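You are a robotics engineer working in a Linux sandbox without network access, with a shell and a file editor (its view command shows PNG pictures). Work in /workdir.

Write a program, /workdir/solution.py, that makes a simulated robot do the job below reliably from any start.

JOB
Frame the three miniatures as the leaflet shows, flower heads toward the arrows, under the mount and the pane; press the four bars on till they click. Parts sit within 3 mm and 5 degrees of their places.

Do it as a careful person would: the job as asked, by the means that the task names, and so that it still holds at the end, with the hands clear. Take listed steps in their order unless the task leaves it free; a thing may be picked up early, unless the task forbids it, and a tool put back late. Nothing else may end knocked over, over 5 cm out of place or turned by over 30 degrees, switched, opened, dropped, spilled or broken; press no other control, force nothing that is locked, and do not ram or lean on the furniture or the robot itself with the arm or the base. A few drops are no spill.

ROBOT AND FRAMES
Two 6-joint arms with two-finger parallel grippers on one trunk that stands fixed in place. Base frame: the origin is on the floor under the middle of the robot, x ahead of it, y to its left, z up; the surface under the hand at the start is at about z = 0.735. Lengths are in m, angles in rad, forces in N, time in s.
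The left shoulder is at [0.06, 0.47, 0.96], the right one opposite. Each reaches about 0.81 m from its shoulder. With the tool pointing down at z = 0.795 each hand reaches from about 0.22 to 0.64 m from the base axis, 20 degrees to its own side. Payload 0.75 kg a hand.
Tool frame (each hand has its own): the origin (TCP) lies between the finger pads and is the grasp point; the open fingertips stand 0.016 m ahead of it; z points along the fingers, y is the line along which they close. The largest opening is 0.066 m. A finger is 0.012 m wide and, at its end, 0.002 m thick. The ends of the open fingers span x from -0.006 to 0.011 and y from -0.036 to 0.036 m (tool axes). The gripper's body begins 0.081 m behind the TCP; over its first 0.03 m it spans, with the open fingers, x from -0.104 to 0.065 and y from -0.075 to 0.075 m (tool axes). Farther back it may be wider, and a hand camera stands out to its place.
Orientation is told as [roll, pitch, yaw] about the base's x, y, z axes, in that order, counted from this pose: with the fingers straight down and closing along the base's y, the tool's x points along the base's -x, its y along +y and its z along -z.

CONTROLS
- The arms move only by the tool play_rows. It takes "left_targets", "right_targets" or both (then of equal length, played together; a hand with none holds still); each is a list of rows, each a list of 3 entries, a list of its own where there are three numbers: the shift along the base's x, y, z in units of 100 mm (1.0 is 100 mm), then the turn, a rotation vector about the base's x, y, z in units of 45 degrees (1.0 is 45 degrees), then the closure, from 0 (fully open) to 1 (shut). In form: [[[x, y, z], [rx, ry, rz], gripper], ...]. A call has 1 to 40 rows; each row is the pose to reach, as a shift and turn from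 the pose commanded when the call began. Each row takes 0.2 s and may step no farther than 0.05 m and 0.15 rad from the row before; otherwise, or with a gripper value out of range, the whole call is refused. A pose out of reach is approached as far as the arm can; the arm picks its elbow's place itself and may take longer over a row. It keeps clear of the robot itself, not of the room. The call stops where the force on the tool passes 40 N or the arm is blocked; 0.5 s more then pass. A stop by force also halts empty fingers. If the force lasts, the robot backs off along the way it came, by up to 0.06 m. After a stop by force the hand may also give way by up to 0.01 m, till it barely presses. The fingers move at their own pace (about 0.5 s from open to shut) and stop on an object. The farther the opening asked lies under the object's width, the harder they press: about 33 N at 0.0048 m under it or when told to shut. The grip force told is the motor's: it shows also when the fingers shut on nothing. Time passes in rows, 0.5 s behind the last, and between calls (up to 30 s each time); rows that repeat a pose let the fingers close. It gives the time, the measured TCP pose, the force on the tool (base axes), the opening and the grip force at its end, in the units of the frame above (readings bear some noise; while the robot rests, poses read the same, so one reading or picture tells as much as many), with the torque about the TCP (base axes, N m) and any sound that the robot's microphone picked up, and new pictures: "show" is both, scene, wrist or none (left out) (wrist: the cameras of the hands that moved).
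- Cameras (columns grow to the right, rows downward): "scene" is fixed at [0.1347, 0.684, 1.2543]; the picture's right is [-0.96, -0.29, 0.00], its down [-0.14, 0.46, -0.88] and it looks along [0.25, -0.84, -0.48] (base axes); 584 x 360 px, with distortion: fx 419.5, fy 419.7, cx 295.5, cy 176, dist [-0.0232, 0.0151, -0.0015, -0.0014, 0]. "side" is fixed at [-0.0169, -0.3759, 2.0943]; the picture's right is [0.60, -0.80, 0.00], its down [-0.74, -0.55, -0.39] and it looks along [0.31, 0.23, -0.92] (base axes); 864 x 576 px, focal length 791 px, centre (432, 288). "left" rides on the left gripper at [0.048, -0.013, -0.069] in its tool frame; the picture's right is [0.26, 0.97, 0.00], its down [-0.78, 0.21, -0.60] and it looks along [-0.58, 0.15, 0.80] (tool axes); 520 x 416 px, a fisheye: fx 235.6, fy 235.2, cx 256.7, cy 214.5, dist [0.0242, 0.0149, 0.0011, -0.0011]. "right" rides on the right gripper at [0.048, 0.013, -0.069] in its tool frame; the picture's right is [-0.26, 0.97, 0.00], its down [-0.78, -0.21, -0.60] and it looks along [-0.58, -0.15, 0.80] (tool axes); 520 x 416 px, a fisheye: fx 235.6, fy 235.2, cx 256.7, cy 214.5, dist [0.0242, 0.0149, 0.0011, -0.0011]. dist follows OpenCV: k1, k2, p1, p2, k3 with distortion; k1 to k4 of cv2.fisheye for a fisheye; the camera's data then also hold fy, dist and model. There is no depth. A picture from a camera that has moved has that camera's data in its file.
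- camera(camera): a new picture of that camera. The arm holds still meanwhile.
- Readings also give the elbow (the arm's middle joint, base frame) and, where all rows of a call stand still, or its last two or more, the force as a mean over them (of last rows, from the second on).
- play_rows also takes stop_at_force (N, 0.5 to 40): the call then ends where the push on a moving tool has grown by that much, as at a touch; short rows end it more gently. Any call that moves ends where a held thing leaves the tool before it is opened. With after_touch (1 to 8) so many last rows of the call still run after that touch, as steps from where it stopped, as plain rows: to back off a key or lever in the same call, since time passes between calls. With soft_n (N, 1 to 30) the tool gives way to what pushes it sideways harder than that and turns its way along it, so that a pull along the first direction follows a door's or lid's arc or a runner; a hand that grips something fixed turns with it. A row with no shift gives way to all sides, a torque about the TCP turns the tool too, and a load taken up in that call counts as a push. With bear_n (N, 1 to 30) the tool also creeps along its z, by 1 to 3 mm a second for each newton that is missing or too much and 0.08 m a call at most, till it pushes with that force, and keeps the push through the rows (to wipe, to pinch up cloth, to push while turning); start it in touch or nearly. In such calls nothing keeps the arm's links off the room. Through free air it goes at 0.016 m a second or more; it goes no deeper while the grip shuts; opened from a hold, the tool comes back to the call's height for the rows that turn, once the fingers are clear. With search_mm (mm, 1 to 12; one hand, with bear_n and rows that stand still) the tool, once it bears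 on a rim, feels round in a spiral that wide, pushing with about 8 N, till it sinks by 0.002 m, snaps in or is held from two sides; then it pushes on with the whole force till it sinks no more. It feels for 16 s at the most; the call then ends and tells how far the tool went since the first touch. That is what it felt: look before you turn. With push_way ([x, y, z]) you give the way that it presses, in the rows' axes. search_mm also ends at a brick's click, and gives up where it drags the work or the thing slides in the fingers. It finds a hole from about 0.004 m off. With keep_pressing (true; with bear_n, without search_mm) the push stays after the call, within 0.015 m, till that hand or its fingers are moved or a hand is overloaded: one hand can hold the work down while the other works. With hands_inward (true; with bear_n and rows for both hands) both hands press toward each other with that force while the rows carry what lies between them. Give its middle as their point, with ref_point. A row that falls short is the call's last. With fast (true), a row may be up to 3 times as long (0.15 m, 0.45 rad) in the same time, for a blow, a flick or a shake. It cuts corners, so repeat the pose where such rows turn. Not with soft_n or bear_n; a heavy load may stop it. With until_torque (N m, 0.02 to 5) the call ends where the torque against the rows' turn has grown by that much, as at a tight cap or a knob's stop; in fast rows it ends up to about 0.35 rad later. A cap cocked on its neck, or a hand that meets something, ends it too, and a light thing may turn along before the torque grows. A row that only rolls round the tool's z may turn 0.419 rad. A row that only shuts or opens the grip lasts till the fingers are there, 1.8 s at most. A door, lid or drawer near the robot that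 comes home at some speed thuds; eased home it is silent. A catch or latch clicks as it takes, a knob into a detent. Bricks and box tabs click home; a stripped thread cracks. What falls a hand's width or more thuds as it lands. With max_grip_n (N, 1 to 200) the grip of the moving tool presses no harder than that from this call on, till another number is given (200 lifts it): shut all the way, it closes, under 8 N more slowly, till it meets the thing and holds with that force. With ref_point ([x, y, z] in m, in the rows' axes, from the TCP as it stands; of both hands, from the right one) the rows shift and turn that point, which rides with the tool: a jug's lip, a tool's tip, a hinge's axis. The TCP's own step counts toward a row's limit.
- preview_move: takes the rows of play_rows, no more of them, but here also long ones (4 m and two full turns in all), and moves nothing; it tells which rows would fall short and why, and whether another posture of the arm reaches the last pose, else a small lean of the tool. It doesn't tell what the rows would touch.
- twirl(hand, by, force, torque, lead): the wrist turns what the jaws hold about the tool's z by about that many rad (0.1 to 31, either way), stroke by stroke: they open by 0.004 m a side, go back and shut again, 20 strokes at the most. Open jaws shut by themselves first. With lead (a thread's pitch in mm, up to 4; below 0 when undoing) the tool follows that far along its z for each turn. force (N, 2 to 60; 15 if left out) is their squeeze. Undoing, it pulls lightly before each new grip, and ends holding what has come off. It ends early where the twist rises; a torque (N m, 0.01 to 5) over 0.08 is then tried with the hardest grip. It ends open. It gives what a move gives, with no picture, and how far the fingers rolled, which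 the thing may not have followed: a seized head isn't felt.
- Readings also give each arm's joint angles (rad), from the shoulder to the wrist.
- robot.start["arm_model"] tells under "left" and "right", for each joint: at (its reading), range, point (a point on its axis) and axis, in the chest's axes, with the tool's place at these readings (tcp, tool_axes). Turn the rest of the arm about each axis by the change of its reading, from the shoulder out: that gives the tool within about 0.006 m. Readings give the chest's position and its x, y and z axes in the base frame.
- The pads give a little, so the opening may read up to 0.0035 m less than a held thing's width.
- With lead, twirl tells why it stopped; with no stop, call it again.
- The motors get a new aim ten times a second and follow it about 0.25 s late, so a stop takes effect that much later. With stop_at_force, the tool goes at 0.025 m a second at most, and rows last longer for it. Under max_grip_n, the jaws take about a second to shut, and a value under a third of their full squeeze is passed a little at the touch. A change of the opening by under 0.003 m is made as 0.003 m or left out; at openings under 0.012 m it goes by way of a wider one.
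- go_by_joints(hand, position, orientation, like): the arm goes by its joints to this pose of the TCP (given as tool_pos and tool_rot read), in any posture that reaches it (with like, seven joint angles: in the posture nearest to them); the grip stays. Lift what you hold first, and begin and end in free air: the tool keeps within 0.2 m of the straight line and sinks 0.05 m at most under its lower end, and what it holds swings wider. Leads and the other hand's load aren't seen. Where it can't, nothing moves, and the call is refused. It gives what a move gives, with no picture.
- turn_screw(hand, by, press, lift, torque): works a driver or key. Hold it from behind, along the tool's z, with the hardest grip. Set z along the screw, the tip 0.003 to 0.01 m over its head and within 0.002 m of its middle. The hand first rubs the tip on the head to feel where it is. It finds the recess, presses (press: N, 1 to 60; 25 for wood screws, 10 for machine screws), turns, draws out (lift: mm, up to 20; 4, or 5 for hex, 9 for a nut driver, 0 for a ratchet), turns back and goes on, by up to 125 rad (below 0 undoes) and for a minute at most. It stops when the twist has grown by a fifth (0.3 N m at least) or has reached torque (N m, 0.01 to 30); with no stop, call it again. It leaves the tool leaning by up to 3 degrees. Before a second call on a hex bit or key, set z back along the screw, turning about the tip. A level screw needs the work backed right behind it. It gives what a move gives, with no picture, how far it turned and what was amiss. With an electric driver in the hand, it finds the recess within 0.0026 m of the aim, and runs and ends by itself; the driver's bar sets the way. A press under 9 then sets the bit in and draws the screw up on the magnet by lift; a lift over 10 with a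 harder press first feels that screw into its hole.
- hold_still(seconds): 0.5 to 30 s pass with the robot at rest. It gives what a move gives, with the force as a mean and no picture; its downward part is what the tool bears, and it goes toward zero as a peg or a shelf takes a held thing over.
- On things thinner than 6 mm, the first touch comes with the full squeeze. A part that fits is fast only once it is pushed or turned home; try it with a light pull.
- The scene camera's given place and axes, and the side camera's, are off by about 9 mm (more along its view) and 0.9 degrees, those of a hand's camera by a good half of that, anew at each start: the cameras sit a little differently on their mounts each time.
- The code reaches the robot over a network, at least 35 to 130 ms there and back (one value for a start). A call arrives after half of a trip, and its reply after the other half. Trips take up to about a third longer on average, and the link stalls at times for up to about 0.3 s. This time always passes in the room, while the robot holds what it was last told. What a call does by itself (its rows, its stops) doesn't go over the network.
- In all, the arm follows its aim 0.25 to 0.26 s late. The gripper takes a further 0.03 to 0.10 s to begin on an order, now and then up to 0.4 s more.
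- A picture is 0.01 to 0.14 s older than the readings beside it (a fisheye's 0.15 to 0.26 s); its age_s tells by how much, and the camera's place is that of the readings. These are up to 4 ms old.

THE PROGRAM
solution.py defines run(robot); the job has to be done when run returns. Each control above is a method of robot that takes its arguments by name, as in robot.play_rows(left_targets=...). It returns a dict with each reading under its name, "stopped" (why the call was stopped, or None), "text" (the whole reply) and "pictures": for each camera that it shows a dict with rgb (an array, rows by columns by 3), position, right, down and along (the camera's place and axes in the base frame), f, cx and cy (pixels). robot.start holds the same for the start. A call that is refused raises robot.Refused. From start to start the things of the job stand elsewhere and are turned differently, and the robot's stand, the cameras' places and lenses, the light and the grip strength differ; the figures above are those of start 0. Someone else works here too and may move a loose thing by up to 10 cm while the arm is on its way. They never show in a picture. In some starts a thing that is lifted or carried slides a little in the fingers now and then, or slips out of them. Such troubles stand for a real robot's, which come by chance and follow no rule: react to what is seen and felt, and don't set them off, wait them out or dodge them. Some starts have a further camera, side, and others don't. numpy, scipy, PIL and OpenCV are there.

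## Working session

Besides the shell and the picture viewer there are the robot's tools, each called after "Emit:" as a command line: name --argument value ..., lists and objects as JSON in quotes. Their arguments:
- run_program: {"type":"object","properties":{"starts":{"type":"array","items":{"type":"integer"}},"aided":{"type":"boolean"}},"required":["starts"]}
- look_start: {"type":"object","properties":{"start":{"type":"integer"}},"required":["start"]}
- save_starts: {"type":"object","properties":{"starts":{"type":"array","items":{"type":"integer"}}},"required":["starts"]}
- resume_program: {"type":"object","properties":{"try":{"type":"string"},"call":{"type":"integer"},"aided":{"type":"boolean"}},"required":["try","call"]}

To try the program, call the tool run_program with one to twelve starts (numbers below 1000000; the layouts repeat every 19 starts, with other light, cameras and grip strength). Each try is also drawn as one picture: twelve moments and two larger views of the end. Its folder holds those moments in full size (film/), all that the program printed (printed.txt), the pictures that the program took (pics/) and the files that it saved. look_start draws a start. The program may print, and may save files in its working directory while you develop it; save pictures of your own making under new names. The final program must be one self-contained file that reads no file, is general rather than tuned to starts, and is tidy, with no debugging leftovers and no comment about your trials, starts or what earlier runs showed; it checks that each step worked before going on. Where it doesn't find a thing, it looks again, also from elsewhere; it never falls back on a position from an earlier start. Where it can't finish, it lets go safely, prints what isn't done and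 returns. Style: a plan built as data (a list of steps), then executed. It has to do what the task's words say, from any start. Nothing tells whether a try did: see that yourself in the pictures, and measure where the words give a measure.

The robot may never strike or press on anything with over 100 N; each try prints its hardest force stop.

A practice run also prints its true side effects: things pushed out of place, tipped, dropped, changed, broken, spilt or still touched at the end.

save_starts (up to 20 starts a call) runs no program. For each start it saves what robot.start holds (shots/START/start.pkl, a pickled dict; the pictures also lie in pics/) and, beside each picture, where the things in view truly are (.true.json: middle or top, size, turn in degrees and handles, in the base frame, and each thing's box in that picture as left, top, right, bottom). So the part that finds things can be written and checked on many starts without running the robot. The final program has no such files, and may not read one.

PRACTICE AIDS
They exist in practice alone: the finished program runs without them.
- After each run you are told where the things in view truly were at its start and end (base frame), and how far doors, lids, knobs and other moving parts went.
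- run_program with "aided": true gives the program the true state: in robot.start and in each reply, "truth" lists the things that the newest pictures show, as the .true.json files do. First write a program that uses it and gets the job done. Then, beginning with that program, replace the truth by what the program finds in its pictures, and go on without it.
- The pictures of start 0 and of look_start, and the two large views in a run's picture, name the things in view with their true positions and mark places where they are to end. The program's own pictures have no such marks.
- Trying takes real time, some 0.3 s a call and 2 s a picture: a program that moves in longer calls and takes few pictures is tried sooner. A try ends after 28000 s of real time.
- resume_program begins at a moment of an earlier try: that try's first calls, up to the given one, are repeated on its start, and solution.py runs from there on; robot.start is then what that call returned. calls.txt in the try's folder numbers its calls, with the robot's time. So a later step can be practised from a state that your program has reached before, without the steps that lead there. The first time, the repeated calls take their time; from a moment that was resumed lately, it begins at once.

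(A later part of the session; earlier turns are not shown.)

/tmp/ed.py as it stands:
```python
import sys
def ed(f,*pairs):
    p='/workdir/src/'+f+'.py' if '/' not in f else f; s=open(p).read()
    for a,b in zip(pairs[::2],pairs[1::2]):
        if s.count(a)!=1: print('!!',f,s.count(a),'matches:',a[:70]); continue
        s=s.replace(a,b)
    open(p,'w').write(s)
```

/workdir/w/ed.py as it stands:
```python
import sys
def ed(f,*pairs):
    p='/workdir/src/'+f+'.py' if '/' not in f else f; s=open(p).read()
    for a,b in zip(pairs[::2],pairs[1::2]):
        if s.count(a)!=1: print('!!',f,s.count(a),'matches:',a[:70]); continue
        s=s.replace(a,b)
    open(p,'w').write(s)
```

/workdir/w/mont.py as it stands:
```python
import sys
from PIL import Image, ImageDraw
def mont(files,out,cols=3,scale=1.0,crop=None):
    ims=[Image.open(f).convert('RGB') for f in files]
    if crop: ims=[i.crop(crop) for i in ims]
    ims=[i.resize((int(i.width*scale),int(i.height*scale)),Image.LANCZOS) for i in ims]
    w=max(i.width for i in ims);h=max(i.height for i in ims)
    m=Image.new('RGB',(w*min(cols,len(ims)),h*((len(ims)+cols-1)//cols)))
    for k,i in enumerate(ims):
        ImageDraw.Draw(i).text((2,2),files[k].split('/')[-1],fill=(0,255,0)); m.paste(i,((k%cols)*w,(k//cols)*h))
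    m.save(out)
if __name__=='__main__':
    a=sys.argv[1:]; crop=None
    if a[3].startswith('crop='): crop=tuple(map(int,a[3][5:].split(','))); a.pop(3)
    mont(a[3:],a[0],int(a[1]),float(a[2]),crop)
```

Emit:
run_program --starts '[39,45,57,41]' --aided true

```text
start 39: the program ran to its end; ended at 748 s after 619 calls; force stops 0; side effects: none; picture: runs/013_start39/film.png
truly, at the start (base frame, m): triple picture frame middle [0.404, -0.03, 0.751], turned -85.0 degrees; pink cosmos miniature middle [0.327, 0.173, 0.749], turned -83.0 degrees; purple agapanthus miniature middle [0.308, 0.331, 0.749], turned -83.0 degrees; yellow daisy miniature middle [0.318, 0.252, 0.749], turned -83.0 degrees; green window mount middle [0.402, 0.262, 0.75], turned -83.0 degrees; clear pane middle [0.491, 0.272, 0.75], turned -83.0 degrees; long frame bar middle [0.496, -0.154, 0.746], turned 89.0 degrees; long frame bar middle [0.4, -0.317, 0.747], turned -96.0 degrees; short frame bar middle [0.293, -0.298, 0.747], turned 72.0 degrees; short frame bar middle [0.277, -0.182, 0.747], turned -142.0 degrees; board for pictures middle [0.402, 0.262, 0.742], turned -83.0 degrees; leaflet middle [0.622, -0.035, 0.882], turned -90.0 degrees; board for frame bars middle [0.375, -0.314, 0.738], turned -96.0 degrees
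truly, at the end (base frame, m): triple picture frame middle [0.406, -0.026, 0.751], turned -84.0 degrees; pink cosmos miniature middle [0.401, 0.035, 0.752], turned -84.0 degrees; purple agapanthus miniature middle [0.407, -0.025, 0.752], turned -84.0 degrees; yellow daisy miniature middle [0.413, -0.084, 0.752], turned -84.0 degrees; green window mount middle [0.407, -0.025, 0.756], turned -84.0 degrees; clear pane middle [0.405, -0.026, 0.758], turned -84.0 degrees; long frame bar middle [0.369, -0.029, 0.767], turned 95.0 degrees; long frame bar middle [0.443, -0.022, 0.767], turned 96.0 degrees; short frame bar middle [0.396, 0.076, 0.767], turned -85.0 degrees; short frame bar middle [0.416, -0.127, 0.767], turned -85.0 degrees; board for frame bars middle [0.375, -0.314, 0.738], turned -96.0 degrees; board for pictures middle [0.402, 0.262, 0.742], turned -83.0 degrees
lay the mount in: the frame is not where it was
Done.
robot time 748 real 1066 cpu 182 looks 209

start 45: the program ran to its end; ended at 1062 s after 886 calls; force stops 0; side effects: frame bar bottom is still touched; picture: runs/013_start45/film.png
truly, at the start (base frame, m): triple picture frame middle [0.473, 0.077, 0.751], turned -95.0 degrees; pink cosmos miniature middle [0.38, 0.283, 0.749], turned -85.0 degrees; purple agapanthus miniature middle [0.366, 0.442, 0.749], turned -85.0 degrees; yellow daisy miniature middle [0.373, 0.363, 0.749], turned -85.0 degrees; green window mount middle [0.458, 0.37, 0.75], turned -85.0 degrees; clear pane middle [0.547, 0.377, 0.75], turned -85.0 degrees; long frame bar middle [0.617, -0.18, 0.746], turned -179.0 degrees; long frame bar middle [0.475, -0.22, 0.747], turned -90.0 degrees; short frame bar middle [0.307, -0.222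, 0.745], turned 113.0 degrees; short frame bar middle [0.324, 0.022, 0.741], turned 156.0 degrees; board for frame bars middle [0.45, -0.22, 0.738], turned -90.0 degrees; board for pictures middle [0.458, 0.37, 0.742], turned -85.0 degrees; leaflet middle [0.672, 0.065, 0.882], turned -90.0 degrees
truly, at the end (base frame, m): triple picture frame middle [0.545, 0.068, 0.779], turned -97.0 degrees; pink cosmos miniature middle [0.552, 0.126, 0.795], turned -97.0 degrees; purple agapanthus miniature middle [0.545, 0.067, 0.78], turned -97.0 degrees; yellow daisy miniature middle [0.538, 0.011, 0.766], turned -97.0 degrees; green window mount middle [0.545, 0.067, 0.784], turned 83.0 degrees; clear pane middle [0.545, 0.066, 0.786], turned -97.0 degrees; long frame bar middle [0.478, 0.041, 0.741], turned -96.0 degrees; long frame bar middle [0.509, 0.068, 0.796], turned -97.0 degrees; short frame bar middle [0.292, -0.273, 0.745], turned 34.0 degrees; short frame bar middle [0.302, 0.017, 0.741], turned 170.0 degrees; leaflet middle [0.672, 0.065, 0.882], turned -90.0 degrees; board for pictures middle [0.458, 0.37, 0.742], turned -85.0 degrees; board for frame bars middle [0.434, -0.286, 0.738], turned -83.0 degrees
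lay the mount in: the frame is not where it was
lay the second long bar in: the second long bar was not caught by the jaws
lay the second long bar in: the second long bar lies otherwise than it seemed from afar
lay the second long bar in: the second long bar slid in the jaws
lay the second long bar in: the second long bar slid in the jaws
lay the second long bar in: the second long bar slid in the jaws
lay the second long bar in: there is no way to bring the second long bar to its place
lay the second long bar in: there is no way to bring the second long bar to its place
lay the second long bar in: there is no way to bring the second long bar to its place
lay the second long bar in: there is no way to bring the second long bar to its place
lay the second long bar in: there is no way to bring the second long bar to its place
lay the second long bar in: there is no way to bring the second long bar to its place
lay the second long bar in: there is no way to bring the second long bar to its place
lay the second long bar in: there is no way to bring the second long bar to its place
Not done: lay the second long bar in; press the second long bar on; lay the first short bar in; press the first short bar on; lay the second short bar in; press the second short bar on
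robot time 1062 real 1523 cpu 260 looks 303

start 57: the program ran to its end; ended at 731 s after 602 calls; force stops 0; side effects: none; picture: runs/013_start57/film.png
truly, at the start (base frame, m): triple picture frame middle [0.453, -0.128, 0.751], turned -82.0 degrees; pink cosmos miniature middle [0.368, 0.078, 0.749], turned -83.0 degrees; purple agapanthus miniature middle [0.348, 0.237, 0.749], turned -83.0 degrees; yellow daisy miniature middle [0.358, 0.157, 0.749], turned -83.0 degrees; green window mount middle [0.442, 0.168, 0.75], turned -83.0 degrees; clear pane middle [0.532, 0.179, 0.75], turned -83.0 degrees; long frame bar middle [0.557, -0.261, 0.746], turned -92.0 degrees; long frame bar middle [0.454, -0.428, 0.747], turned -97.0 degrees; short frame bar middle [0.684, -0.451, 0.741], turned -102.0 degrees; short frame bar middle [0.338, -0.13, 0.741], turned 25.0 degrees; board for frame bars middle [0.429, -0.425, 0.738], turned -97.0 degrees; board for pictures middle [0.442, 0.168, 0.742], turned -83.0 degrees; leaflet middle [0.672, -0.135, 0.882], turned -90.0 degrees
truly, at the end (base frame, m): triple picture frame middle [0.456, -0.126, 0.751], turned -82.0 degrees; pink cosmos miniature middle [0.447, -0.067, 0.752], turned -83.0 degrees; purple agapanthus miniature middle [0.456, -0.125, 0.752], turned -82.0 degrees; yellow daisy miniature middle [0.464, -0.186, 0.752], turned -83.0 degrees; green window mount middle [0.456, -0.126, 0.756], turned -82.0 degrees; clear pane middle [0.456, -0.127, 0.758], turned -82.0 degrees; long frame bar middle [0.492, -0.121, 0.767], turned -82.0 degrees; long frame bar middle [0.419, -0.131, 0.767], turned -82.0 degrees; short frame bar middle [0.442, -0.025, 0.767], turned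 -82.0 degrees; short frame bar middle [0.469, -0.227, 0.767], turned 99.0 degrees; board for frame bars middle [0.429, -0.425, 0.738], turned -97.0 degrees; board for pictures middle [0.442, 0.168, 0.742], turned -83.0 degrees
Done.
robot time 731 real 955 cpu 142 looks 216

start 41: the program ran to its end; ended at 892 s after 583 calls; force stops 0; side effects: none; picture: runs/013_start41/film.png
truly, at the start (base frame, m): triple picture frame middle [0.52, -0.135, 0.751], turned -90.0 degrees; pink cosmos miniature middle [0.403, 0.057, 0.749], turned -86.0 degrees; purple agapanthus miniature middle [0.392, 0.217, 0.749], turned -86.0 degrees; yellow daisy miniature middle [0.397, 0.137, 0.749], turned -86.0 degrees; green window mount middle [0.482, 0.143, 0.75], turned -86.0 degrees; clear pane middle [0.572, 0.149, 0.75], turned -86.0 degrees; long frame bar middle [0.573, -0.42, 0.747], turned -89.0 degrees; long frame bar middle [0.513, -0.42, 0.747], turned -89.0 degrees; short frame bar middle [0.613, -0.191, 0.741], turned 80.0 degrees; short frame bar middle [0.408, -0.098, 0.741], turned 149.0 degrees; board for frame bars middle [0.489, -0.421, 0.738], turned -89.0 degrees; board for pictures middle [0.482, 0.143, 0.742], turned -86.0 degrees; leaflet middle [0.722, -0.135, 0.882], turned -90.0 degrees
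truly, at the end (base frame, m): triple picture frame middle [0.521, -0.136, 0.751], turned -90.0 degrees; pink cosmos miniature middle [0.521, -0.075, 0.752], turned -90.0 degrees; purple agapanthus miniature middle [0.521, -0.136, 0.752], turned -90.0 degrees; yellow daisy miniature middle [0.521, -0.195, 0.752], turned -90.0 degrees; green window mount middle [0.513, -0.145, 0.761], turned 10.0 degrees; clear pane middle [0.518, -0.278, 0.742], turned 0.0 degrees; long frame bar middle [0.573, -0.421, 0.747], turned -89.0 degrees; long frame bar middle [0.513, -0.421, 0.747], turned -89.0 degrees; short frame bar middle [0.613, -0.191, 0.741], turned 80.0 degrees; short frame bar middle [0.408, -0.098, 0.741], turned 149.0 degrees; board for frame bars middle [0.489, -0.421, 0.738], turned -89.0 degrees
lay the pink miniature in: the pink miniature slid in the jaws
lay the purple miniature in: the purple miniature slipped out of the right hand
lay the pane in: the frame is not where it was
find the frame: not found: frame
find the frame: the pane slipped out of the right hand
find the frame: not found: frame
Not done: find the frame; find the parts; lay the pane in; feel that the pane lies flat; lay the first long bar in; press the first long bar on; lay the second long bar in; press the second long bar on; lay the first short bar in; press the first short bar on; lay the second short bar in; press the second short bar on
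robot time 892 real 1102 cpu 222 looks 217
```

```bash
cd /workdir; cat > w/lg.sh <<'E'
#!/bin/bash
# lg.sh run from to : log between looks, with held/tool lines joined
awk -v a="^ L$2 " -v b="^ L$3 " '$0~a{p=1} p{print} $0~b{getline; print; exit}' /workdir/runs/$1/log.txt | sed -z 's/\n     / /g' | sed 's/  */ /g; s/\[ /[/g; s/ \]/]/g' | cut -c1-${4:-240}
E
chmod +x w/lg.sh; grep -v "^ L\|^     \|found\|tips" runs/013_start45/log.txt | cut -c1-190 | sed 's/  */ /g' | uniq | head -70
```

```text
 hues [[10.0, -1.0, 5.0], [0.0, 3.0, -3.0], [2.0, -16.0, 18.0]]
== pick pink miniature left grip [-5.2 0. 17.2] lean 5 roll 0 on frame from [380.6 288.8 745.7] to [480.7 143.3 749.1]
== lay pink miniature left grip [-4.7 0.1 17. ] lean 5 roll 0 on frame from [382.2 287.9 775.2] to [481. 143.1 749.1]
 TRUTH pink cosmos miniature [478. 137. 752.] -95.0 0
== pick purple miniature left grip [-6.5 0. 17.2] lean 10 roll 0 on frame from [366. 447.9 746. ] to [476.4 83.3 749.1]
== lay purple miniature left grip [-6.3 0. 16.4] lean 10 roll 0 on frame from [364.2 448.1 775.2] to [475.9 83.4 749.1]
 TRUTH purple agapanthus miniature [474. 75. 758.] -96.0 11
== pick purple miniature left grip [-6.5 0. 17.2] lean 10 roll 0 on frame from [478.9 82.5 753.3] to [477.9 83.6 749.1]
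== lay purple miniature left grip [-7.5 -0.1 15.2] lean 10 roll -0 on frame from [477.6 82.6 783.5] to [478. 83.5 749.1]
== pick purple miniature left grip [-6. 0. 16.6] lean 20 roll 0 on frame from [479.7 82. 753.7] to [478.2 83.8 749.1]
== lay purple miniature left grip [-7. -0. 17.] lean 20 roll -0 on frame from [478.1 82.2 784.9] to [478. 83.9 749.1]
 TRUTH purple agapanthus miniature [474. 77. 752.] -95.0 0
== pick yellow miniature left grip [-6. 0. 16.6] lean 20 roll 0 on frame from [374. 369. 746.2] to [472.9 24.6 749.3]
== lay yellow miniature left grip [-6.2 -0. 15.9] lean 20 roll 0 on frame from [375. 369.8 776.1] to [472.8 24.6 749.3]
 TRUTH yellow daisy miniature [467. 17. 752.] -95.0 0
== pick mount left grip [ 7.8 0. 12.8] lean 15 roll 0 on frame from [458.8 377.2 749.5] to [477.5 84.6 755.2]
== lay mount left grip [ 8.2 0.1 12.5] lean 15 roll 0 on frame from [459.3 376.8 777.8] to [477.4 84.4 755.2]
lay the mount in: the frame is not where it was
== lay mount left grip [ 8.2 0.1 12.5] lean 15 roll 0 on frame from [411.3 197.6 947.1] to [477.3 84.3 754.9]
 TRUTH green window mount [473. 77. 756.] 85.0 0
== pick mount left grip [ 7.8 0. 12.8] lean 15 roll 0 on frame from [477.6 84.2 756. ] to [477. 84.4 755.1]
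== lay mount left grip [ 8.6 0. 12.8] lean 16 roll -1 on frame from [476.6 84.5 784.2] to [476.9 84.7 755.2]
== pick mount left grip [ 7.8 0. 12.8] lean 15 roll 0 on frame from [478.3 83.8 759.7] to [476.5 85.3 755.3]
== lay mount left grip [ 8. 0.1 12.4] lean 15 roll -0 on frame from [479.8 82.5 793.2] to [476.5 85.2 755.3]
== pick pane left grip [-7.8 0. 12.8] lean 15 roll 0 on frame from [548.1 386.6 748.5] to [476.4 84.7 757.2]
== lay pane left grip [-7.6 -0. 13.1] lean 15 roll -0 on frame from [545. 386.3 779. ] to [476.4 84.9 757.2]
 TRUTH clear pane [474. 76. 761.] -95.0 0
== touch frame [ 30. -39. 25.] left lean 10
== touch frame [ 0. 0. 24.] left lean 10
 [ 6. -4.9 0.3] 5N [ 6.8 1.3 -0.4] -5N [-0.5 3.1 -2.5] -5N [-1.7 -3.4 -2.7] 3N [ 4.6 -5.4 -2.8] 3N [ 2.6 -1.6 -2.3] -5N
== touch frame [ 0. 0. 24.] left lean 10

== pick first long bar right grip [76.9 0. 18. ] lean 25 roll 0 on frame from [ 481.4 -212.2 741.2] to [441. 87. 760.5]
== lay first long bar right grip [76.9 -0.2 18.7] lean 25 roll 1 on frame from [ 479.4 -211.1 766.8] to [441.1 87.1 760.5]
 TRUTH long frame bar [438. 80. 768.] -95.0 0
== touch first long bar [ 0. 0. 13.2] left lean 0
 [ 0.6 -0.6 0.1] 6N [ 0.9 -1.3 -0.2] 11N >> c644 heard: snap
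 [ 0.9 -1.8 -1.6] 15N
== pick second long bar right grip [79. 0. 16.8] lean 35 roll 0 on frame from [ 624. -170.8 739.3] to [515.8 80.7 760.4]
== lay second long bar right grip [78.1 -0.2 16.3] lean 34 roll 0 on frame from [ 620.7 -172.8 757.3] to [515.5 80.3 760.4]
 TRUTH triple picture frame [471. 71. 751.] -97.0 0
 TRUTH pink cosmos miniature [478. 130. 752.] -97.0 0
 TRUTH purple agapanthus miniature [471. 71. 752.] -96.0 0
 TRUTH yellow daisy miniature [464. 11. 752.] -96.0 0
 TRUTH green window mount [471. 70. 756.] 84.0 0
 TRUTH clear pane [470. 72. 758.] -97.0 0
 TRUTH triple picture frame [466. 66. 752.] -97.0 1
 TRUTH pink cosmos miniature [474. 125. 753.] -98.0 1
 TRUTH purple agapanthus miniature [467. 66. 753.] -97.0 1
 TRUTH yellow daisy miniature [459. 6. 753.] -97.0 1
 TRUTH green window mount [467. 65. 757.] 83.0 1
 TRUTH clear pane [466. 67. 759.] -98.0 1
 TRUTH triple picture frame [394. -3. 751.] -101.0 0
 TRUTH pink cosmos miniature [407. 56. 752.] -102.0 0
 TRUTH purple agapanthus miniature [395. -3. 752.] -101.0 0
 TRUTH yellow daisy miniature [383. -62. 752.] -101.0 0
 TRUTH green window mount [395. -3. 756.] 79.0 0
 TRUTH clear pane [395. -2. 758.] -101.0 0
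 TRUTH short frame bar [ 298. -253. 745.] 69.0 8
 TRUTH board for frame bars [ 440. -262. 738.] -88.0 0
 TRUTH triple picture frame [356. -32. 751.] -100.0 0
 TRUTH pink cosmos miniature [367. 27. 752.] -100.0 0
 TRUTH purple agapanthus miniature [357. -32. 752.] -100.0 0
 TRUTH yellow daisy miniature [347. -91. 752.] -100.0 0
 TRUTH green window mount [357. -32. 756.] 80.0 0
 TRUTH clear pane [357. -32. 758.] -100.0 0
 TRUTH short frame bar [ 292. -273. 745.] 34.0 10
 TRUTH short frame bar [306. 17. 741.] 170.0 0
 TRUTH board for frame bars [ 434. -286. 738.] -83.0 0
 TRUTH long frame bar [482. 40. 741.] -97.0 0
```

```bash
cd /workdir; awk '/== pick second long bar/{c++} c==1' runs/013_start45/log.txt | sed -z 's/\n     / /g' | sed 's/  */ /g; s/\[ /[/g; s/ \]/]/g' | grep -v "TRUTH [pygcb]" | cut -c1-260 | head -32
```

```text
== pick second long bar right grip [79. 0. 16.8] lean 35 roll 0 on frame from [624. -170.8 739.3] to [515.8 80.7 760.4]
 L235 t=764 c649 n0 frame:102/0.90 slong:222/0.90 tool [-4.3 -4. 63.] [-0.8 1.7 -0.4] w 32.2
 L236 t=766 c651 n0 frame:76/0.91 slong:206/0.71x0.33 tool [0.4 0.7 29.4] [0.4 0.1 0.2] w 32.2
 L237 t=769 c654 n1 frame:65/0.88(1.1mm,0.1d) slong:199/0.73 tool [0.5 -0.3 14.9] [0.3 0.1 -0.2] w 32.2
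 L238 t=775 c661 n6 frame:46/0.81 slong:179/0.89 tool [1. 0.7 0.6] [0.2 0.1 0.2] w 32.2
 L239 t=775 c662 n0 frame:46/0.80 slong:180/0.89 tool [1.1 0.7 0.5] [0.2 0.1 0.2] w 32.2
 L240 t=777 c664 n0 slong:162/0.88x0.30 frame:64/0.90 held [0.6 -0.1 0.5] [0.1 -0.2 -0.5] w 20.2
 L241 t=779 c666 n0 slong:159/0.87x0.30 frame:87/0.92 held [0.4 -0.2 0.9] [-0.1 -0.6 -0.4] w 20.2
== lay second long bar right grip [78.1 -0.2 16.3] lean 34 roll 0 on frame from [620.7 -172.8 757.3] to [515.5 80.3 760.4]
 L242 t=789 c669 n0 slong=:133/0.73 frame:206/0.98 held [0. -0. 0.] [-0. 0. -0.] part [3.2 -1.4 39.4] [-0.2 -0.8 -0.3] F [17.3 14.2 -5.7] w 20.2
 L243 t=791 c671 n0 slong=:146/0.80 frame:243/0.98 held [0. -0. 0.] [-0. 0. -0.] part [0.9 1.4 20.1] [0.4 0.1 -0.2] F [-15.5 -12.1 3.2] w 20.2
 L244 t=800 c680 n8 slong=:144/0.79 frame:245/0.98 held [0. -0. 0.] [-0. 0. -0.] part [-1.4 1.6 10.7] [-0. 0.1 -0.2] F [1.6 0.6 -1.7] w 20.2
 L245 t=806 c686 n5 slong=:146/0.80 frame:240/0.98 held [0. -0. 0.] [-0. 0. -0.] part [-0.6 0. 8.7] [0.1 -0. 0.2] F [10.5 7.5 -2.7] w 20.2
 L246 t=807 c688 n1 slong=:145/0.79 frame:240/0.98 held [0. -0. 0.] [-0. 0. -0.] part [0.2 0.6 5.4] [0.2 0.1 -0.2] F [9.3 6.3 -1.4] w 20.2
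 L247 t=809 c690 n1 slong=:143/0.78x0.60 frame:241/0.98 held [0. -0. 0.] [-0. 0. -0.] part [-0.4 0.1 5.5] [0.1 0.5 -0.2] F [-1.4 -1.8 6.3] w 20.2
 L248 t=811 c692 n1 slong:142/0.79x0.70(1.2mm,0.9d) frame:241/0.98 held [-0.3 0. -0.4] [0.1 -0.8 0.3] part [-0.4 -0.1 3.8] [0.3 1. 0.2] F [-16.5 -11.9 5.] w 20.2
 L249 t=812 c694 n1 slong=:141/0.79x0.70 frame:239/0.98 held [-0.3 0. -0.4] [0.1 -0.8 0.3] part [0.2 0.1 3.1] [0.1 0.4 -0.] F [-14.3 -10.6 4.3] w 20.2
 L250 t=821 c703 n8 slongW:144/0.79x0.70(0.9mm,2.1d) frame:237/0.98 held [0.5 0.3 -0.8] [1.7 -2. 1.3] part [0.8 0.1 9.] [1.6 1.1 0.] F [-6.7 -5.8 -1.3] w 20.0
 L251 t=830 c712 n8 slong:142/0.79x0.70(2.0mm,1.4d) frame:231/0.98 held [0.4 0.4 -0.4] [2.6 -3. 1.6] part [0.7 0.2 9.1] [1.7 1.1 0.] F [11.3 10.1 -2.6] w 20.0
 L252 t=839 c721 n8 slongW:164/0.78x0.70(3.1mm,3.2d) frame:209/1.00 held [0.6 0.5 0.] [4.7 -5. 2.9] part [0.1 0.6 11.7] [2.6 1.9 -0.1] F [9.9 7.6 -0.8] w 20.0
 L253 t=840 c723 n1 slong:143/0.70(1.9mm,1.7d) frame:207/1.00 held [0.4 0.5 0.2] [5.5 -6.3 3.6] part [0.8 0.7 7.7] [1.9 1.3 -0.2] F [-15.1 -13.6 6.6] w 20.0
 L254 t=842 c725 n1 slongW:131/0.67(5.8mm,4.7d) frame:205/1.00 held [1.5 0.8 0.2] [6.4 -10.9 3.4] part [0.2 1. 9.2] [1.2 4.7 -0.6] F [-17.4 -14.5 6.2] w 20.2
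 L255 t=844 c727 n1 slong:109/0.56 frame:204/1.00(2.4mm,0.4d) held [1.4 0.9 -0.2] [6.8 -11.6 3.7] part [0.8 -0.5 6.1] [1.6 2.7 -0.4] F [-14.1 -11.5 5.4] w 20.2
 TRUTH triple picture frame [471. 71. 751.] -97.0 0
 L256 t=845 c729 n1 slong=:109/0.57 frameW:202/0.90(4.5mm,0.7d) held [1.4 0.9 -0.2] [6.8 -11.6 3.7] part [0.3 -0.8 4.7] [0.5 1.8 0.3] F [-10. -8.3 5.3] w 20.2
 TRUTH triple picture frame [466. 66. 752.] -97.0 1
 L257 t=854 c738 n8 slong:111/0.58(2.3mm,1.7d) frame!:65/0.31 held [1.4 1.1 -0.2] [7.2 -13.2 3.8] part [5.5 -3.4 5.3] [0. 1.2 -0.5] F [8.7 8.6 1.2] w 20.2
 TRUTH triple picture frame [394. -3. 751.] -101.0 0
 TRUTH short frame bar [298. -253. 745.] 69.0 8
 L258 t=864 c747 n8 slongW:143/0.83x0.70(6.1mm,6.5d) frame!:14/0.08 fshort!:24/0.29 held [3.1 1. -0.2] [4.3 -18.6 1.4] part [16.3 -10.6 3.3] [-3.8 3.7 -1.5] F [11.2 9.3 -0.4] w 20.2
 TRUTH triple picture frame [356. -32. 751.] -100.0 0
 TRUTH short frame bar [292. -273. 745.] 34.0 10
```

```bash
cd /workdir; cat > w/sec.sh <<'E'
#!/bin/bash
# sec.sh run 'start regex' count [occurrence]: section of the log
awk -v a="$2" -v k=${4:-1} '$0~a{c++} c>=k' /workdir/runs/$1/log.txt | sed -z 's/\n     / /g' | sed 's/  */ /g; s/\[ /[/g; s/ \]/]/g; s/ t=[0-9]*//; s/ F \[[^]]* \([^] ]*\)\]/ Fz \1/; s/ held \[-*0\. -*0\. -*0\.\] \[-*0\. -*0\. -*0\.\]//' | cut -c1-${5:-220} | head -$3
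E
chmod +x w/sec.sh; w/sec.sh 013_start45 "== lay purple" 52
```

```text
== lay purple miniature left grip [-6.3 0. 16.4] lean 10 roll 0 on frame from [364.2 448.1 775.2] to [475.9 83.4 749.1]
 L44 c99 n0 purpl:67/0.94 frame:312/0.96 held [0.3 0.1 -0.] [0.2 -0.5 0.3] part [-3.1 -5.2 36.1] [-1.2 -0.1 0.5] Fz 3.4 w 40.9
 L45 c101 n0 purpl=:72/1.00 frame:321/0.93 held [0.3 0.1 -0.] [0.2 -0.5 0.3] part [1.9 2.7 22.2] [0.3 -0.3 -0.1] Fz 2.8 w 40.9
 L46 c107 n5 purpl=:72/1.00 frame:302/0.93 held [0.3 0.1 -0.] [0.2 -0.5 0.3] part [-0.1 -0.2 7.8] [-0.4 0.1 -0.2] Fz -1.1 w 40.9
 L47 c109 n1 purpl=:72/1.00 frame:300/0.92 held [0.3 0.1 -0.] [0.2 -0.5 0.3] part [0.4 0.6 5.1] [-0.1 0. -0.4] Fz 5.1 w 40.9
 L48 c111 n1 purpl=:72/1.00 frame:298/0.91 held [0.3 0.1 -0.] [0.2 -0.5 0.3] part [0.6 0.9 5.] [-0. -0.1 -0.4] Fz 8.3 w 40.9
 L49 c113 n1 purpl=:72/1.00 frame:298/0.92 held [0.3 0.1 -0.] [0.2 -0.5 0.3] part [0.7 1. 4.8] [-0. 0. -0.2] Fz 8.7 w 40.9
 L50 c115 n1 purpl=:72/1.00 frame:298/0.92 held [0.3 0.1 -0.] [0.2 -0.5 0.3] part [0.7 0.9 4.9] [0. 0. -0.3] Fz 8.3 w 40.9
 L51 c122 n6 purpl=:72/1.00 frame:304/0.92 held [0.3 0.1 -0.] [0.2 -0.5 0.3] part [0.4 -0.1 8.1] [-0.2 0. -0.1] Fz -1. w 40.9
 L52 c124 n1 purpl=:72/1.00 frame:300/0.92 held [0.3 0.1 -0.] [0.2 -0.5 0.3] part [0.1 0.9 4.9] [0.3 -0.1 0.3] Fz 4.2 w 40.9
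 L53 c126 n1 purpl=:72/1.00 frame:298/0.91 held [0.3 0.1 -0.] [0.2 -0.5 0.3] part [0.2 0.9 4.8] [0.4 -0.4 0.2] Fz 8.8 w 40.9
 L54 c128 n1 purpl=:72/1.00 frame:296/0.90 held [0.3 0.1 -0.] [0.2 -0.5 0.3] part [0.3 0.9 4.9] [0.1 -0.3 0.1] Fz 6.6 w 40.9
 L55 c130 n1 purpl=:72/1.00 frame:299/0.91 held [0.3 0.1 -0.] [0.2 -0.5 0.3] part [0.5 0.9 5.] [-0. -0.4 0.1] Fz 8.9 w 40.9
 L56 c139 n8 purpl=:72/1.00 frame:308/0.92 held [0.3 0.1 -0.] [0.2 -0.5 0.3] part [1.1 1. 8.6] [-0. -0.5 -0.1] Fz -3.2 w 40.9
 L57 c144 n4 purpl=:72/1.00 frame:304/0.92 held [0.3 0.1 -0.] [0.2 -0.5 0.3] part [0.3 0. 7.8] [-0.2 -0.4 0.1] Fz -1.1 w 40.9
 L58 c146 n1 purpl=:72/1.00 frame:302/0.91 held [0.3 0.1 -0.] [0.2 -0.5 0.3] part [1.4 1.3 5.3] [0.2 -0.8 0.2] Fz 6.1 w 40.9
 L59 c148 n1 purpl=:72/1.00 frame:303/0.91 held [0.3 0.1 -0.] [0.2 -0.5 0.3] part [1.4 1.3 5.2] [0.3 -0.8 0.1] Fz 7.5 w 40.9
 L60 c150 n1 purpl=:72/1.00 frame:303/0.91 held [0.3 0.1 -0.] [0.2 -0.5 0.3] part [1.4 1.3 5.1] [0.3 -0.8 0.1] Fz 8. w 40.9
 L61 c152 n1 purpl=:72/1.00 frame:303/0.91 held [0.3 0.1 -0.] [0.2 -0.5 0.3] part [1.4 1.3 5.] [0.3 -0.8 0.1] Fz 9.1 w 40.9
 TRUTH purple agapanthus miniature [474. 75. 758.] -96.0 11
 L62 c155 n0 frame:360/0.93(1.1mm,0.1d) purplW:73/1.00(4.3mm,8.6d) part [1. 1.1 4.2] [5.6 -6.5 0.4] Fz -6.2 w 49.9
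== pick purple miniature left grip [-6.5 0. 17.2] lean 10 roll 0 on frame from [478.9 82.5 753.3] to [477.9 83.6 749.1]
 L63 c157 n0 frame:374/0.96 purpl:56/1.00 tool [-0.3 1. 75.] [0.4 0.3 0.1] w 53.8
 L64 c159 n0 frame:406/0.96 purpl:77/1.00 tool [0.3 -0.1 24.4] [0.7 0.8 0.3] w 53.8
 L65 c162 n1 frame:398/0.96 purpl:88/1.00 tool [-0.6 0. 8.4] [0.1 0.3 -0.1] w 53.8
 L66 c165 n2 frame:382/0.95 purpl:95/1.00 tool [0.9 0.8 -0.4] [0.2 -0.3 0.3] w 53.8
 L67 c166 n0 frame:381/0.95 purpl:95/1.00 tool [0.9 0.7 -0.4] [0.3 -0.2 0.2] w 53.8
 L68 c168 n0 purpl=:71/1.00 frame:344/0.94 held [-1.3 0.1 1.7] [0.3 -0.2 0.] w 40.9
 L69 c170 n0 purpl=:71/1.00 frame:362/0.96 held [-1.3 0.1 1.7] [0.3 -0.2 0.] w 40.9
== lay purple miniature left grip [-7.5 -0.1 15.2] lean 10 roll -0 on frame from [477.6 82.6 783.5] to [478. 83.5 749.1]
 L70 c172 n0 purpl=:62/0.87 frame:317/0.96 part [-1.8 -0.9 44.5] [-0. 0.1 0.2] Fz 4.1 w 40.9
 L71 c174 n0 purpl=:71/1.00 frame:321/0.93 part [0.7 1.3 19.1] [-0.1 0.2 0.2] Fz 3.8 w 40.9
 L72 c183 n8 purpl=:71/1.00 frame:300/0.92 part [0.6 0.1 9.4] [-0.1 0.1 -0.] Fz 1.1 w 40.9
 L73 c185 n1 purpl=:71/1.00 frame:295/0.91 part [0.3 2.3 5.5] [0.9 -0.1 0.2] Fz -0.7 w 40.9
 L74 c187 n1 purpl=:71/1.00 frame:299/0.92 part [1. 2.4 4.5] [1. -0.3 0.] Fz 9.8 w 40.9
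 L75 c189 n1 purpl=:71/1.00 frame:296/0.91 part [0.9 2.6 4.4] [0.8 -0.2 -0.] Fz 7.7 w 40.9
 L76 c191 n1 purpl=:71/1.00 frame:297/0.91 part [0.9 2.5 4.5] [0.7 -0.2 -0.] Fz 7.5 w 40.9
 L77 c195 n3 purpl=:71/1.00 frame:299/0.91 part [0.4 0.1 8.8] [-0.2 0.1 -0.1] Fz -0.6 w 40.9
 L78 c197 n1 purpl=:71/1.00 frame:297/0.91 part [1.1 1.3 5.] [0.2 -0.2 0.] Fz 5.1 w 40.9
 L79 c199 n1 purpl=:71/1.00 frame:308/0.92 part [2. 2.2 5.] [0.4 -0.4 0.1] Fz 7.8 w 40.9
 L80 c201 n1 purpl=:71/1.00 frame:304/0.91 part [2.2 2.5 4.8] [0.8 -0.7 -0.1] Fz 5.4 w 40.9
 L81 c203 n1 purpl=:71/1.00 frame:303/0.91 part [2.3 2.6 4.8] [0.9 -0.7 -0.] Fz 9.3 w 40.9
 L82 c206 n2 purpl=:71/1.00 frame:300/0.92 part [0.1 0.3 8.] [0.3 -0.1 0.] Fz -0.6 w 40.9
 L83 c208 n1 purpl=:71/1.00 frame:302/0.92 part [1.8 1.7 4.7] [0.7 -0.5 0.3] Fz 6.6 w 40.9
 L84 c210 n1 purpl=:71/1.00 frame:302/0.92 part [1.9 1.7 4.7] [0.8 -0.6 0.2] Fz 8.4 w 40.9
 L85 c212 n1 purpl=:71/1.00 frame:302/0.92 part [1.9 1.8 4.8] [0.8 -0.6 0.] Fz 8.6 w 40.9
 L86 c214 n1 purpl=:71/1.00 frame:302/0.92 part [1.9 1.8 4.8] [0.8 -0.6 0.] Fz 8.6 w 40.9
 L87 c217 n0 frame:361/0.92 purpl:76/1.00(5.0mm,0.7d) part [1.7 1.6 4.6] [-0.6 0.4 -0.1] Fz -7.1 w 49.9
== pick purple miniature left grip [-6. 0. 16.6] lean 20 roll 0 on frame from [479.7 82. 753.7] to [478.2 83.8 749.1]
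 L88 c219 n0 frame:379/0.96 purpl:55/1.00 tool [2.2 -1.5 76.8] [-0.1 -0.5 0.4] w 53.8
 L89 c221 n0 frame:409/0.95(1.3mm,0.1d) purpl:77/1.00 tool [0.3 -0.7 24.3] [-0.2 0.1 -0.1] w 53.8
 L90 c224 n1 frame:399/0.95 purpl:89/1.00 tool [-0.1 0.2 7.2] [-0.2 -0. 0.1] w 53.8
```

```bash
cd /workdir; w/sec.sh 013_start45 "== lay mount" 60 1 200 | grep -v " tool " | head -44
```

```text
== lay mount left grip [8.2 0.1 12.5] lean 15 roll 0 on frame from [459.3 376.8 777.8] to [477.4 84.4 755.2]
 L134 c348 n0 mount=:212/0.87 frame:210/0.82x0.72 part [1. -0.9 42.7] [0.2 -0.1 0.1] Fz 4. w 58.9
 L135 c350 n0 mount=:196/0.80 frame:191/0.75x0.51 part [0.1 -0.5 19.9] [0. -0.1 0.1] Fz 4.9 w 58.9
lay the mount in: the frame is not where it was
 L136 c352 n0 mount=:180/0.74
 L137 c354 n0 mount=:186/0.76
 L138 c356 n0 mount=:183/0.75
 L139 c358 n0 mount=:194/0.79x0.80
 L140 c360 n0 mount=:177/0.73x0.80
 found frame [477.3 84.3 735.1] -95 tilt 0
== lay mount left grip [8.2 0.1 12.5] lean 15 roll 0 on frame from [411.3 197.6 947.1] to [477.3 84.3 754.9]
 L141 c362 n0 mount=:188/0.77 frame:188/0.80x0.73 part [1.4 2.9 40.4] [0.1 -0.3 -0.3] Fz 4.1 w 58.9
 L142 c364 n0 mount=:215/0.88 frame:206/0.81x0.63 part [0.3 -0.9 19.8] [-0.1 -0.3 0.1] Fz 2.8 w 58.9
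 L143 c369 n4 mount=:184/0.75 frame:142/0.83 part [-0.2 -0.2 7.6] [-0.2 -0.1 -0.] Fz -5.6 w 58.9
 L144 c371 n1 mount=:128/0.62 frame:164/0.95 part [-0.3 0.5 2.5] [-0. -0. 0.2] Fz 4.1 w 58.9
 L145 c373 n1 mount:126/0.56x0.76 frame:178/0.94 held [0.1 0. 0.1] [-0.2 0.1 0.2] part [-0.4 -0.2 0.5] [-0.2 -0. 0.6] Fz 6.2 w 58.9
 TRUTH green window mount [473. 77. 756.] 85.0 0
 L146 c376 n0 frame:220/1.00 mountW:141/0.68(1.6mm,1.0d) part [-0.1 -0.6 1.] [0.3 0.9 0.6] Fz -7.2 w 66.0
== pick mount left grip [7.8 0. 12.8] lean 15 roll 0 on frame from [477.6 84.2 756.] to [477. 84.4 755.1]
 L152 c389 n0 mountW:139/0.69x0.65(0.8mm,1.0d) frame:182/0.93 held [-0.7 0. -0.2] [0.8 0.6 0.] w 58.9
 L153 c391 n0 mount=:181/0.85x0.73 frame:237/0.85 held [-0.7 0. -0.2] [0.8 0.6 0.] w 58.9
== lay mount left grip [8.6 0. 12.8] lean 16 roll -1 on frame from [476.6 84.5 784.2] to [476.9 84.7 755.2]
 L154 c393 n0 mount=:186/0.91 frame:189/0.83x0.76 part [-0.8 1.2 44.9] [-0.2 0. -0.] Fz 4.5 w 58.9
 L155 c395 n0 mount=:183/0.86x0.80 frame:195/0.76x0.53 part [-0.1 0.6 18.8] [-0. 0. -0.4] Fz 3.8 w 58.9
 L156 c403 n7 mount=:184/0.87 frame:135/0.77 part [-0.2 -0.2 7.6] [-0.1 -0.1 0.1] Fz -1.7 w 58.9
 L157 c405 n1 mount=:179/0.86 frameW:161/0.78x0.50(1.0mm,0.2d) part [-0.3 -1.8 6.3] [-0.4 0.3 0.] Fz 5.2 w 58.9
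 L158 c407 n1 mount=:179/0.85 frame:155/0.83x0.57 part [-0.2 -1.5 5.4] [-0.3 0.3 -0.2] Fz 4.9 w 58.9
 L159 c409 n1 mount:184/0.87 frame:156/0.85x0.61 held [-0.1 0.1 0.1] [0.4 0.4 0.1] part [-0.2 -1.6 5.5] [0.2 -0. -0.1] Fz 6.7 w 58.9
 L160 c411 n1 mount:182/0.89 frame:157/0.77x0.47 held [-0.2 0.2 0.3] [0.7 1. 0.2] part [-0.8 -1.9 5.3] [0.1 -0. -0.] Fz 3.4 w 58.9
 L161 c416 n4 mount=:185/0.91 frame:128/0.72 held [-0.2 0.2 0.3] [0.7 1. 0.2] part [-0.3 0.1 8.1] [0.1 0.2 -0.1] Fz -0.6 w 58.9
 L162 c418 n1 mount=:182/0.90 frame:163/0.88x0.69 held [-0.2 0.2 0.3] [0.7 1. 0.2] part [0.1 -1.6 5.1] [-0.5 0.1 -0.2] Fz 5.1 w 58.9
 L163 c420 n1 mount=:180/0.89 frame:157/0.85x0.62 held [-0.2 0.2 0.3] [0.7 1. 0.2] part [0.2 -1.7 4.9] [-0.5 0.1 -0.2] Fz 7.3 w 58.9
 L164 c422 n1 mount=:183/0.91 frame:158/0.86x0.63 held [-0.2 0.2 0.3] [0.7 1. 0.2] part [0.2 -1.7 4.8] [-0.5 0.2 -0.1] Fz 8.4 w 58.9
 L165 c424 n1 mount=:181/0.89 frame:157/0.85x0.60 held [-0.2 0.2 0.3] [0.7 1. 0.2] part [0.2 -1.7 4.8] [-0.5 0.2 -0.1] Fz 9.5 w 58.9
 L166 c428 n3 mount=:185/0.91 frame:128/0.73 held [-0.2 0.2 0.3] [0.7 1. 0.2] part [0.3 -0.5 7.3] [0.1 0. 0.1] Fz -2.9 w 58.9
 L167 c430 n1 mount=:176/0.88 frame:143/0.80x0.45 held [-0.2 0.2 0.3] [0.7 1. 0.2] part [-0.7 -1.7 5.1] [-0.1 0.3 0.3] Fz 5. w 58.9
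 L168 c432 n1 mount:183/0.90 frameW:200/0.87x0.67(1.6mm,0.1d) held [-0.6 0.3 0.2] [1. 1.7 0.3] part [-3. -2.5 5.] [0. -0.2 0.2] Fz 6.3 w 58.9
 L169 c434 n1 mount=:169/0.84x0.75 frame:161/0.84x0.59 held [-0.6 0.3 0.2] [1. 1.7 0.3] part [-2.6 -2. 5.2] [-0.8 0.1 -0.1] Fz -5.4 w 58.9
 L170 c436 n1 mount=:169/0.84x0.76 frame:172/0.86x0.66 held [-0.6 0.3 0.2] [1. 1.7 0.3] part [-2.6 -1.9 5.1] [-1.2 0.2 -0.] Fz 3.5 w 58.9
 L171 c439 n0 frame:222/0.93 mount:177/0.73x0.63(4.7mm,0.5d) part [-1.4 -1.9 4.4] [0.4 0.3 -0.1] Fz -7.5 w 66.0
== pick mount left grip [7.8 0. 12.8] lean 15 roll 0 on frame from [478.3 83.8 759.7] to [476.5 85.3 755.3]
 L177 c453 n0 mount:177/0.80 frame:156/0.88 held [-0.2 0.1 0.3] [0.2 0.2 -0.1] w 58.9
 L178 c455 n0 mount=:193/0.86x0.80 frame:248/0.85 held [-0.2 0.1 0.3] [0.2 0.2 -0.1] w 58.9
== lay mount left grip [8. 0.1 12.4] lean 15 roll -0 on frame from [479.8 82.5 793.2] to [476.5 85.2 755.3]
```

```bash
cd /workdir; r=runs/013_start45; python3 w/mont.py /tmp/m.jpg 2 0.8 crop=40,0,1000,760 $r/L135.jpg $r/L145.jpg $r/L146.jpg $r/L246.jpg
```

```text
(no output)
```

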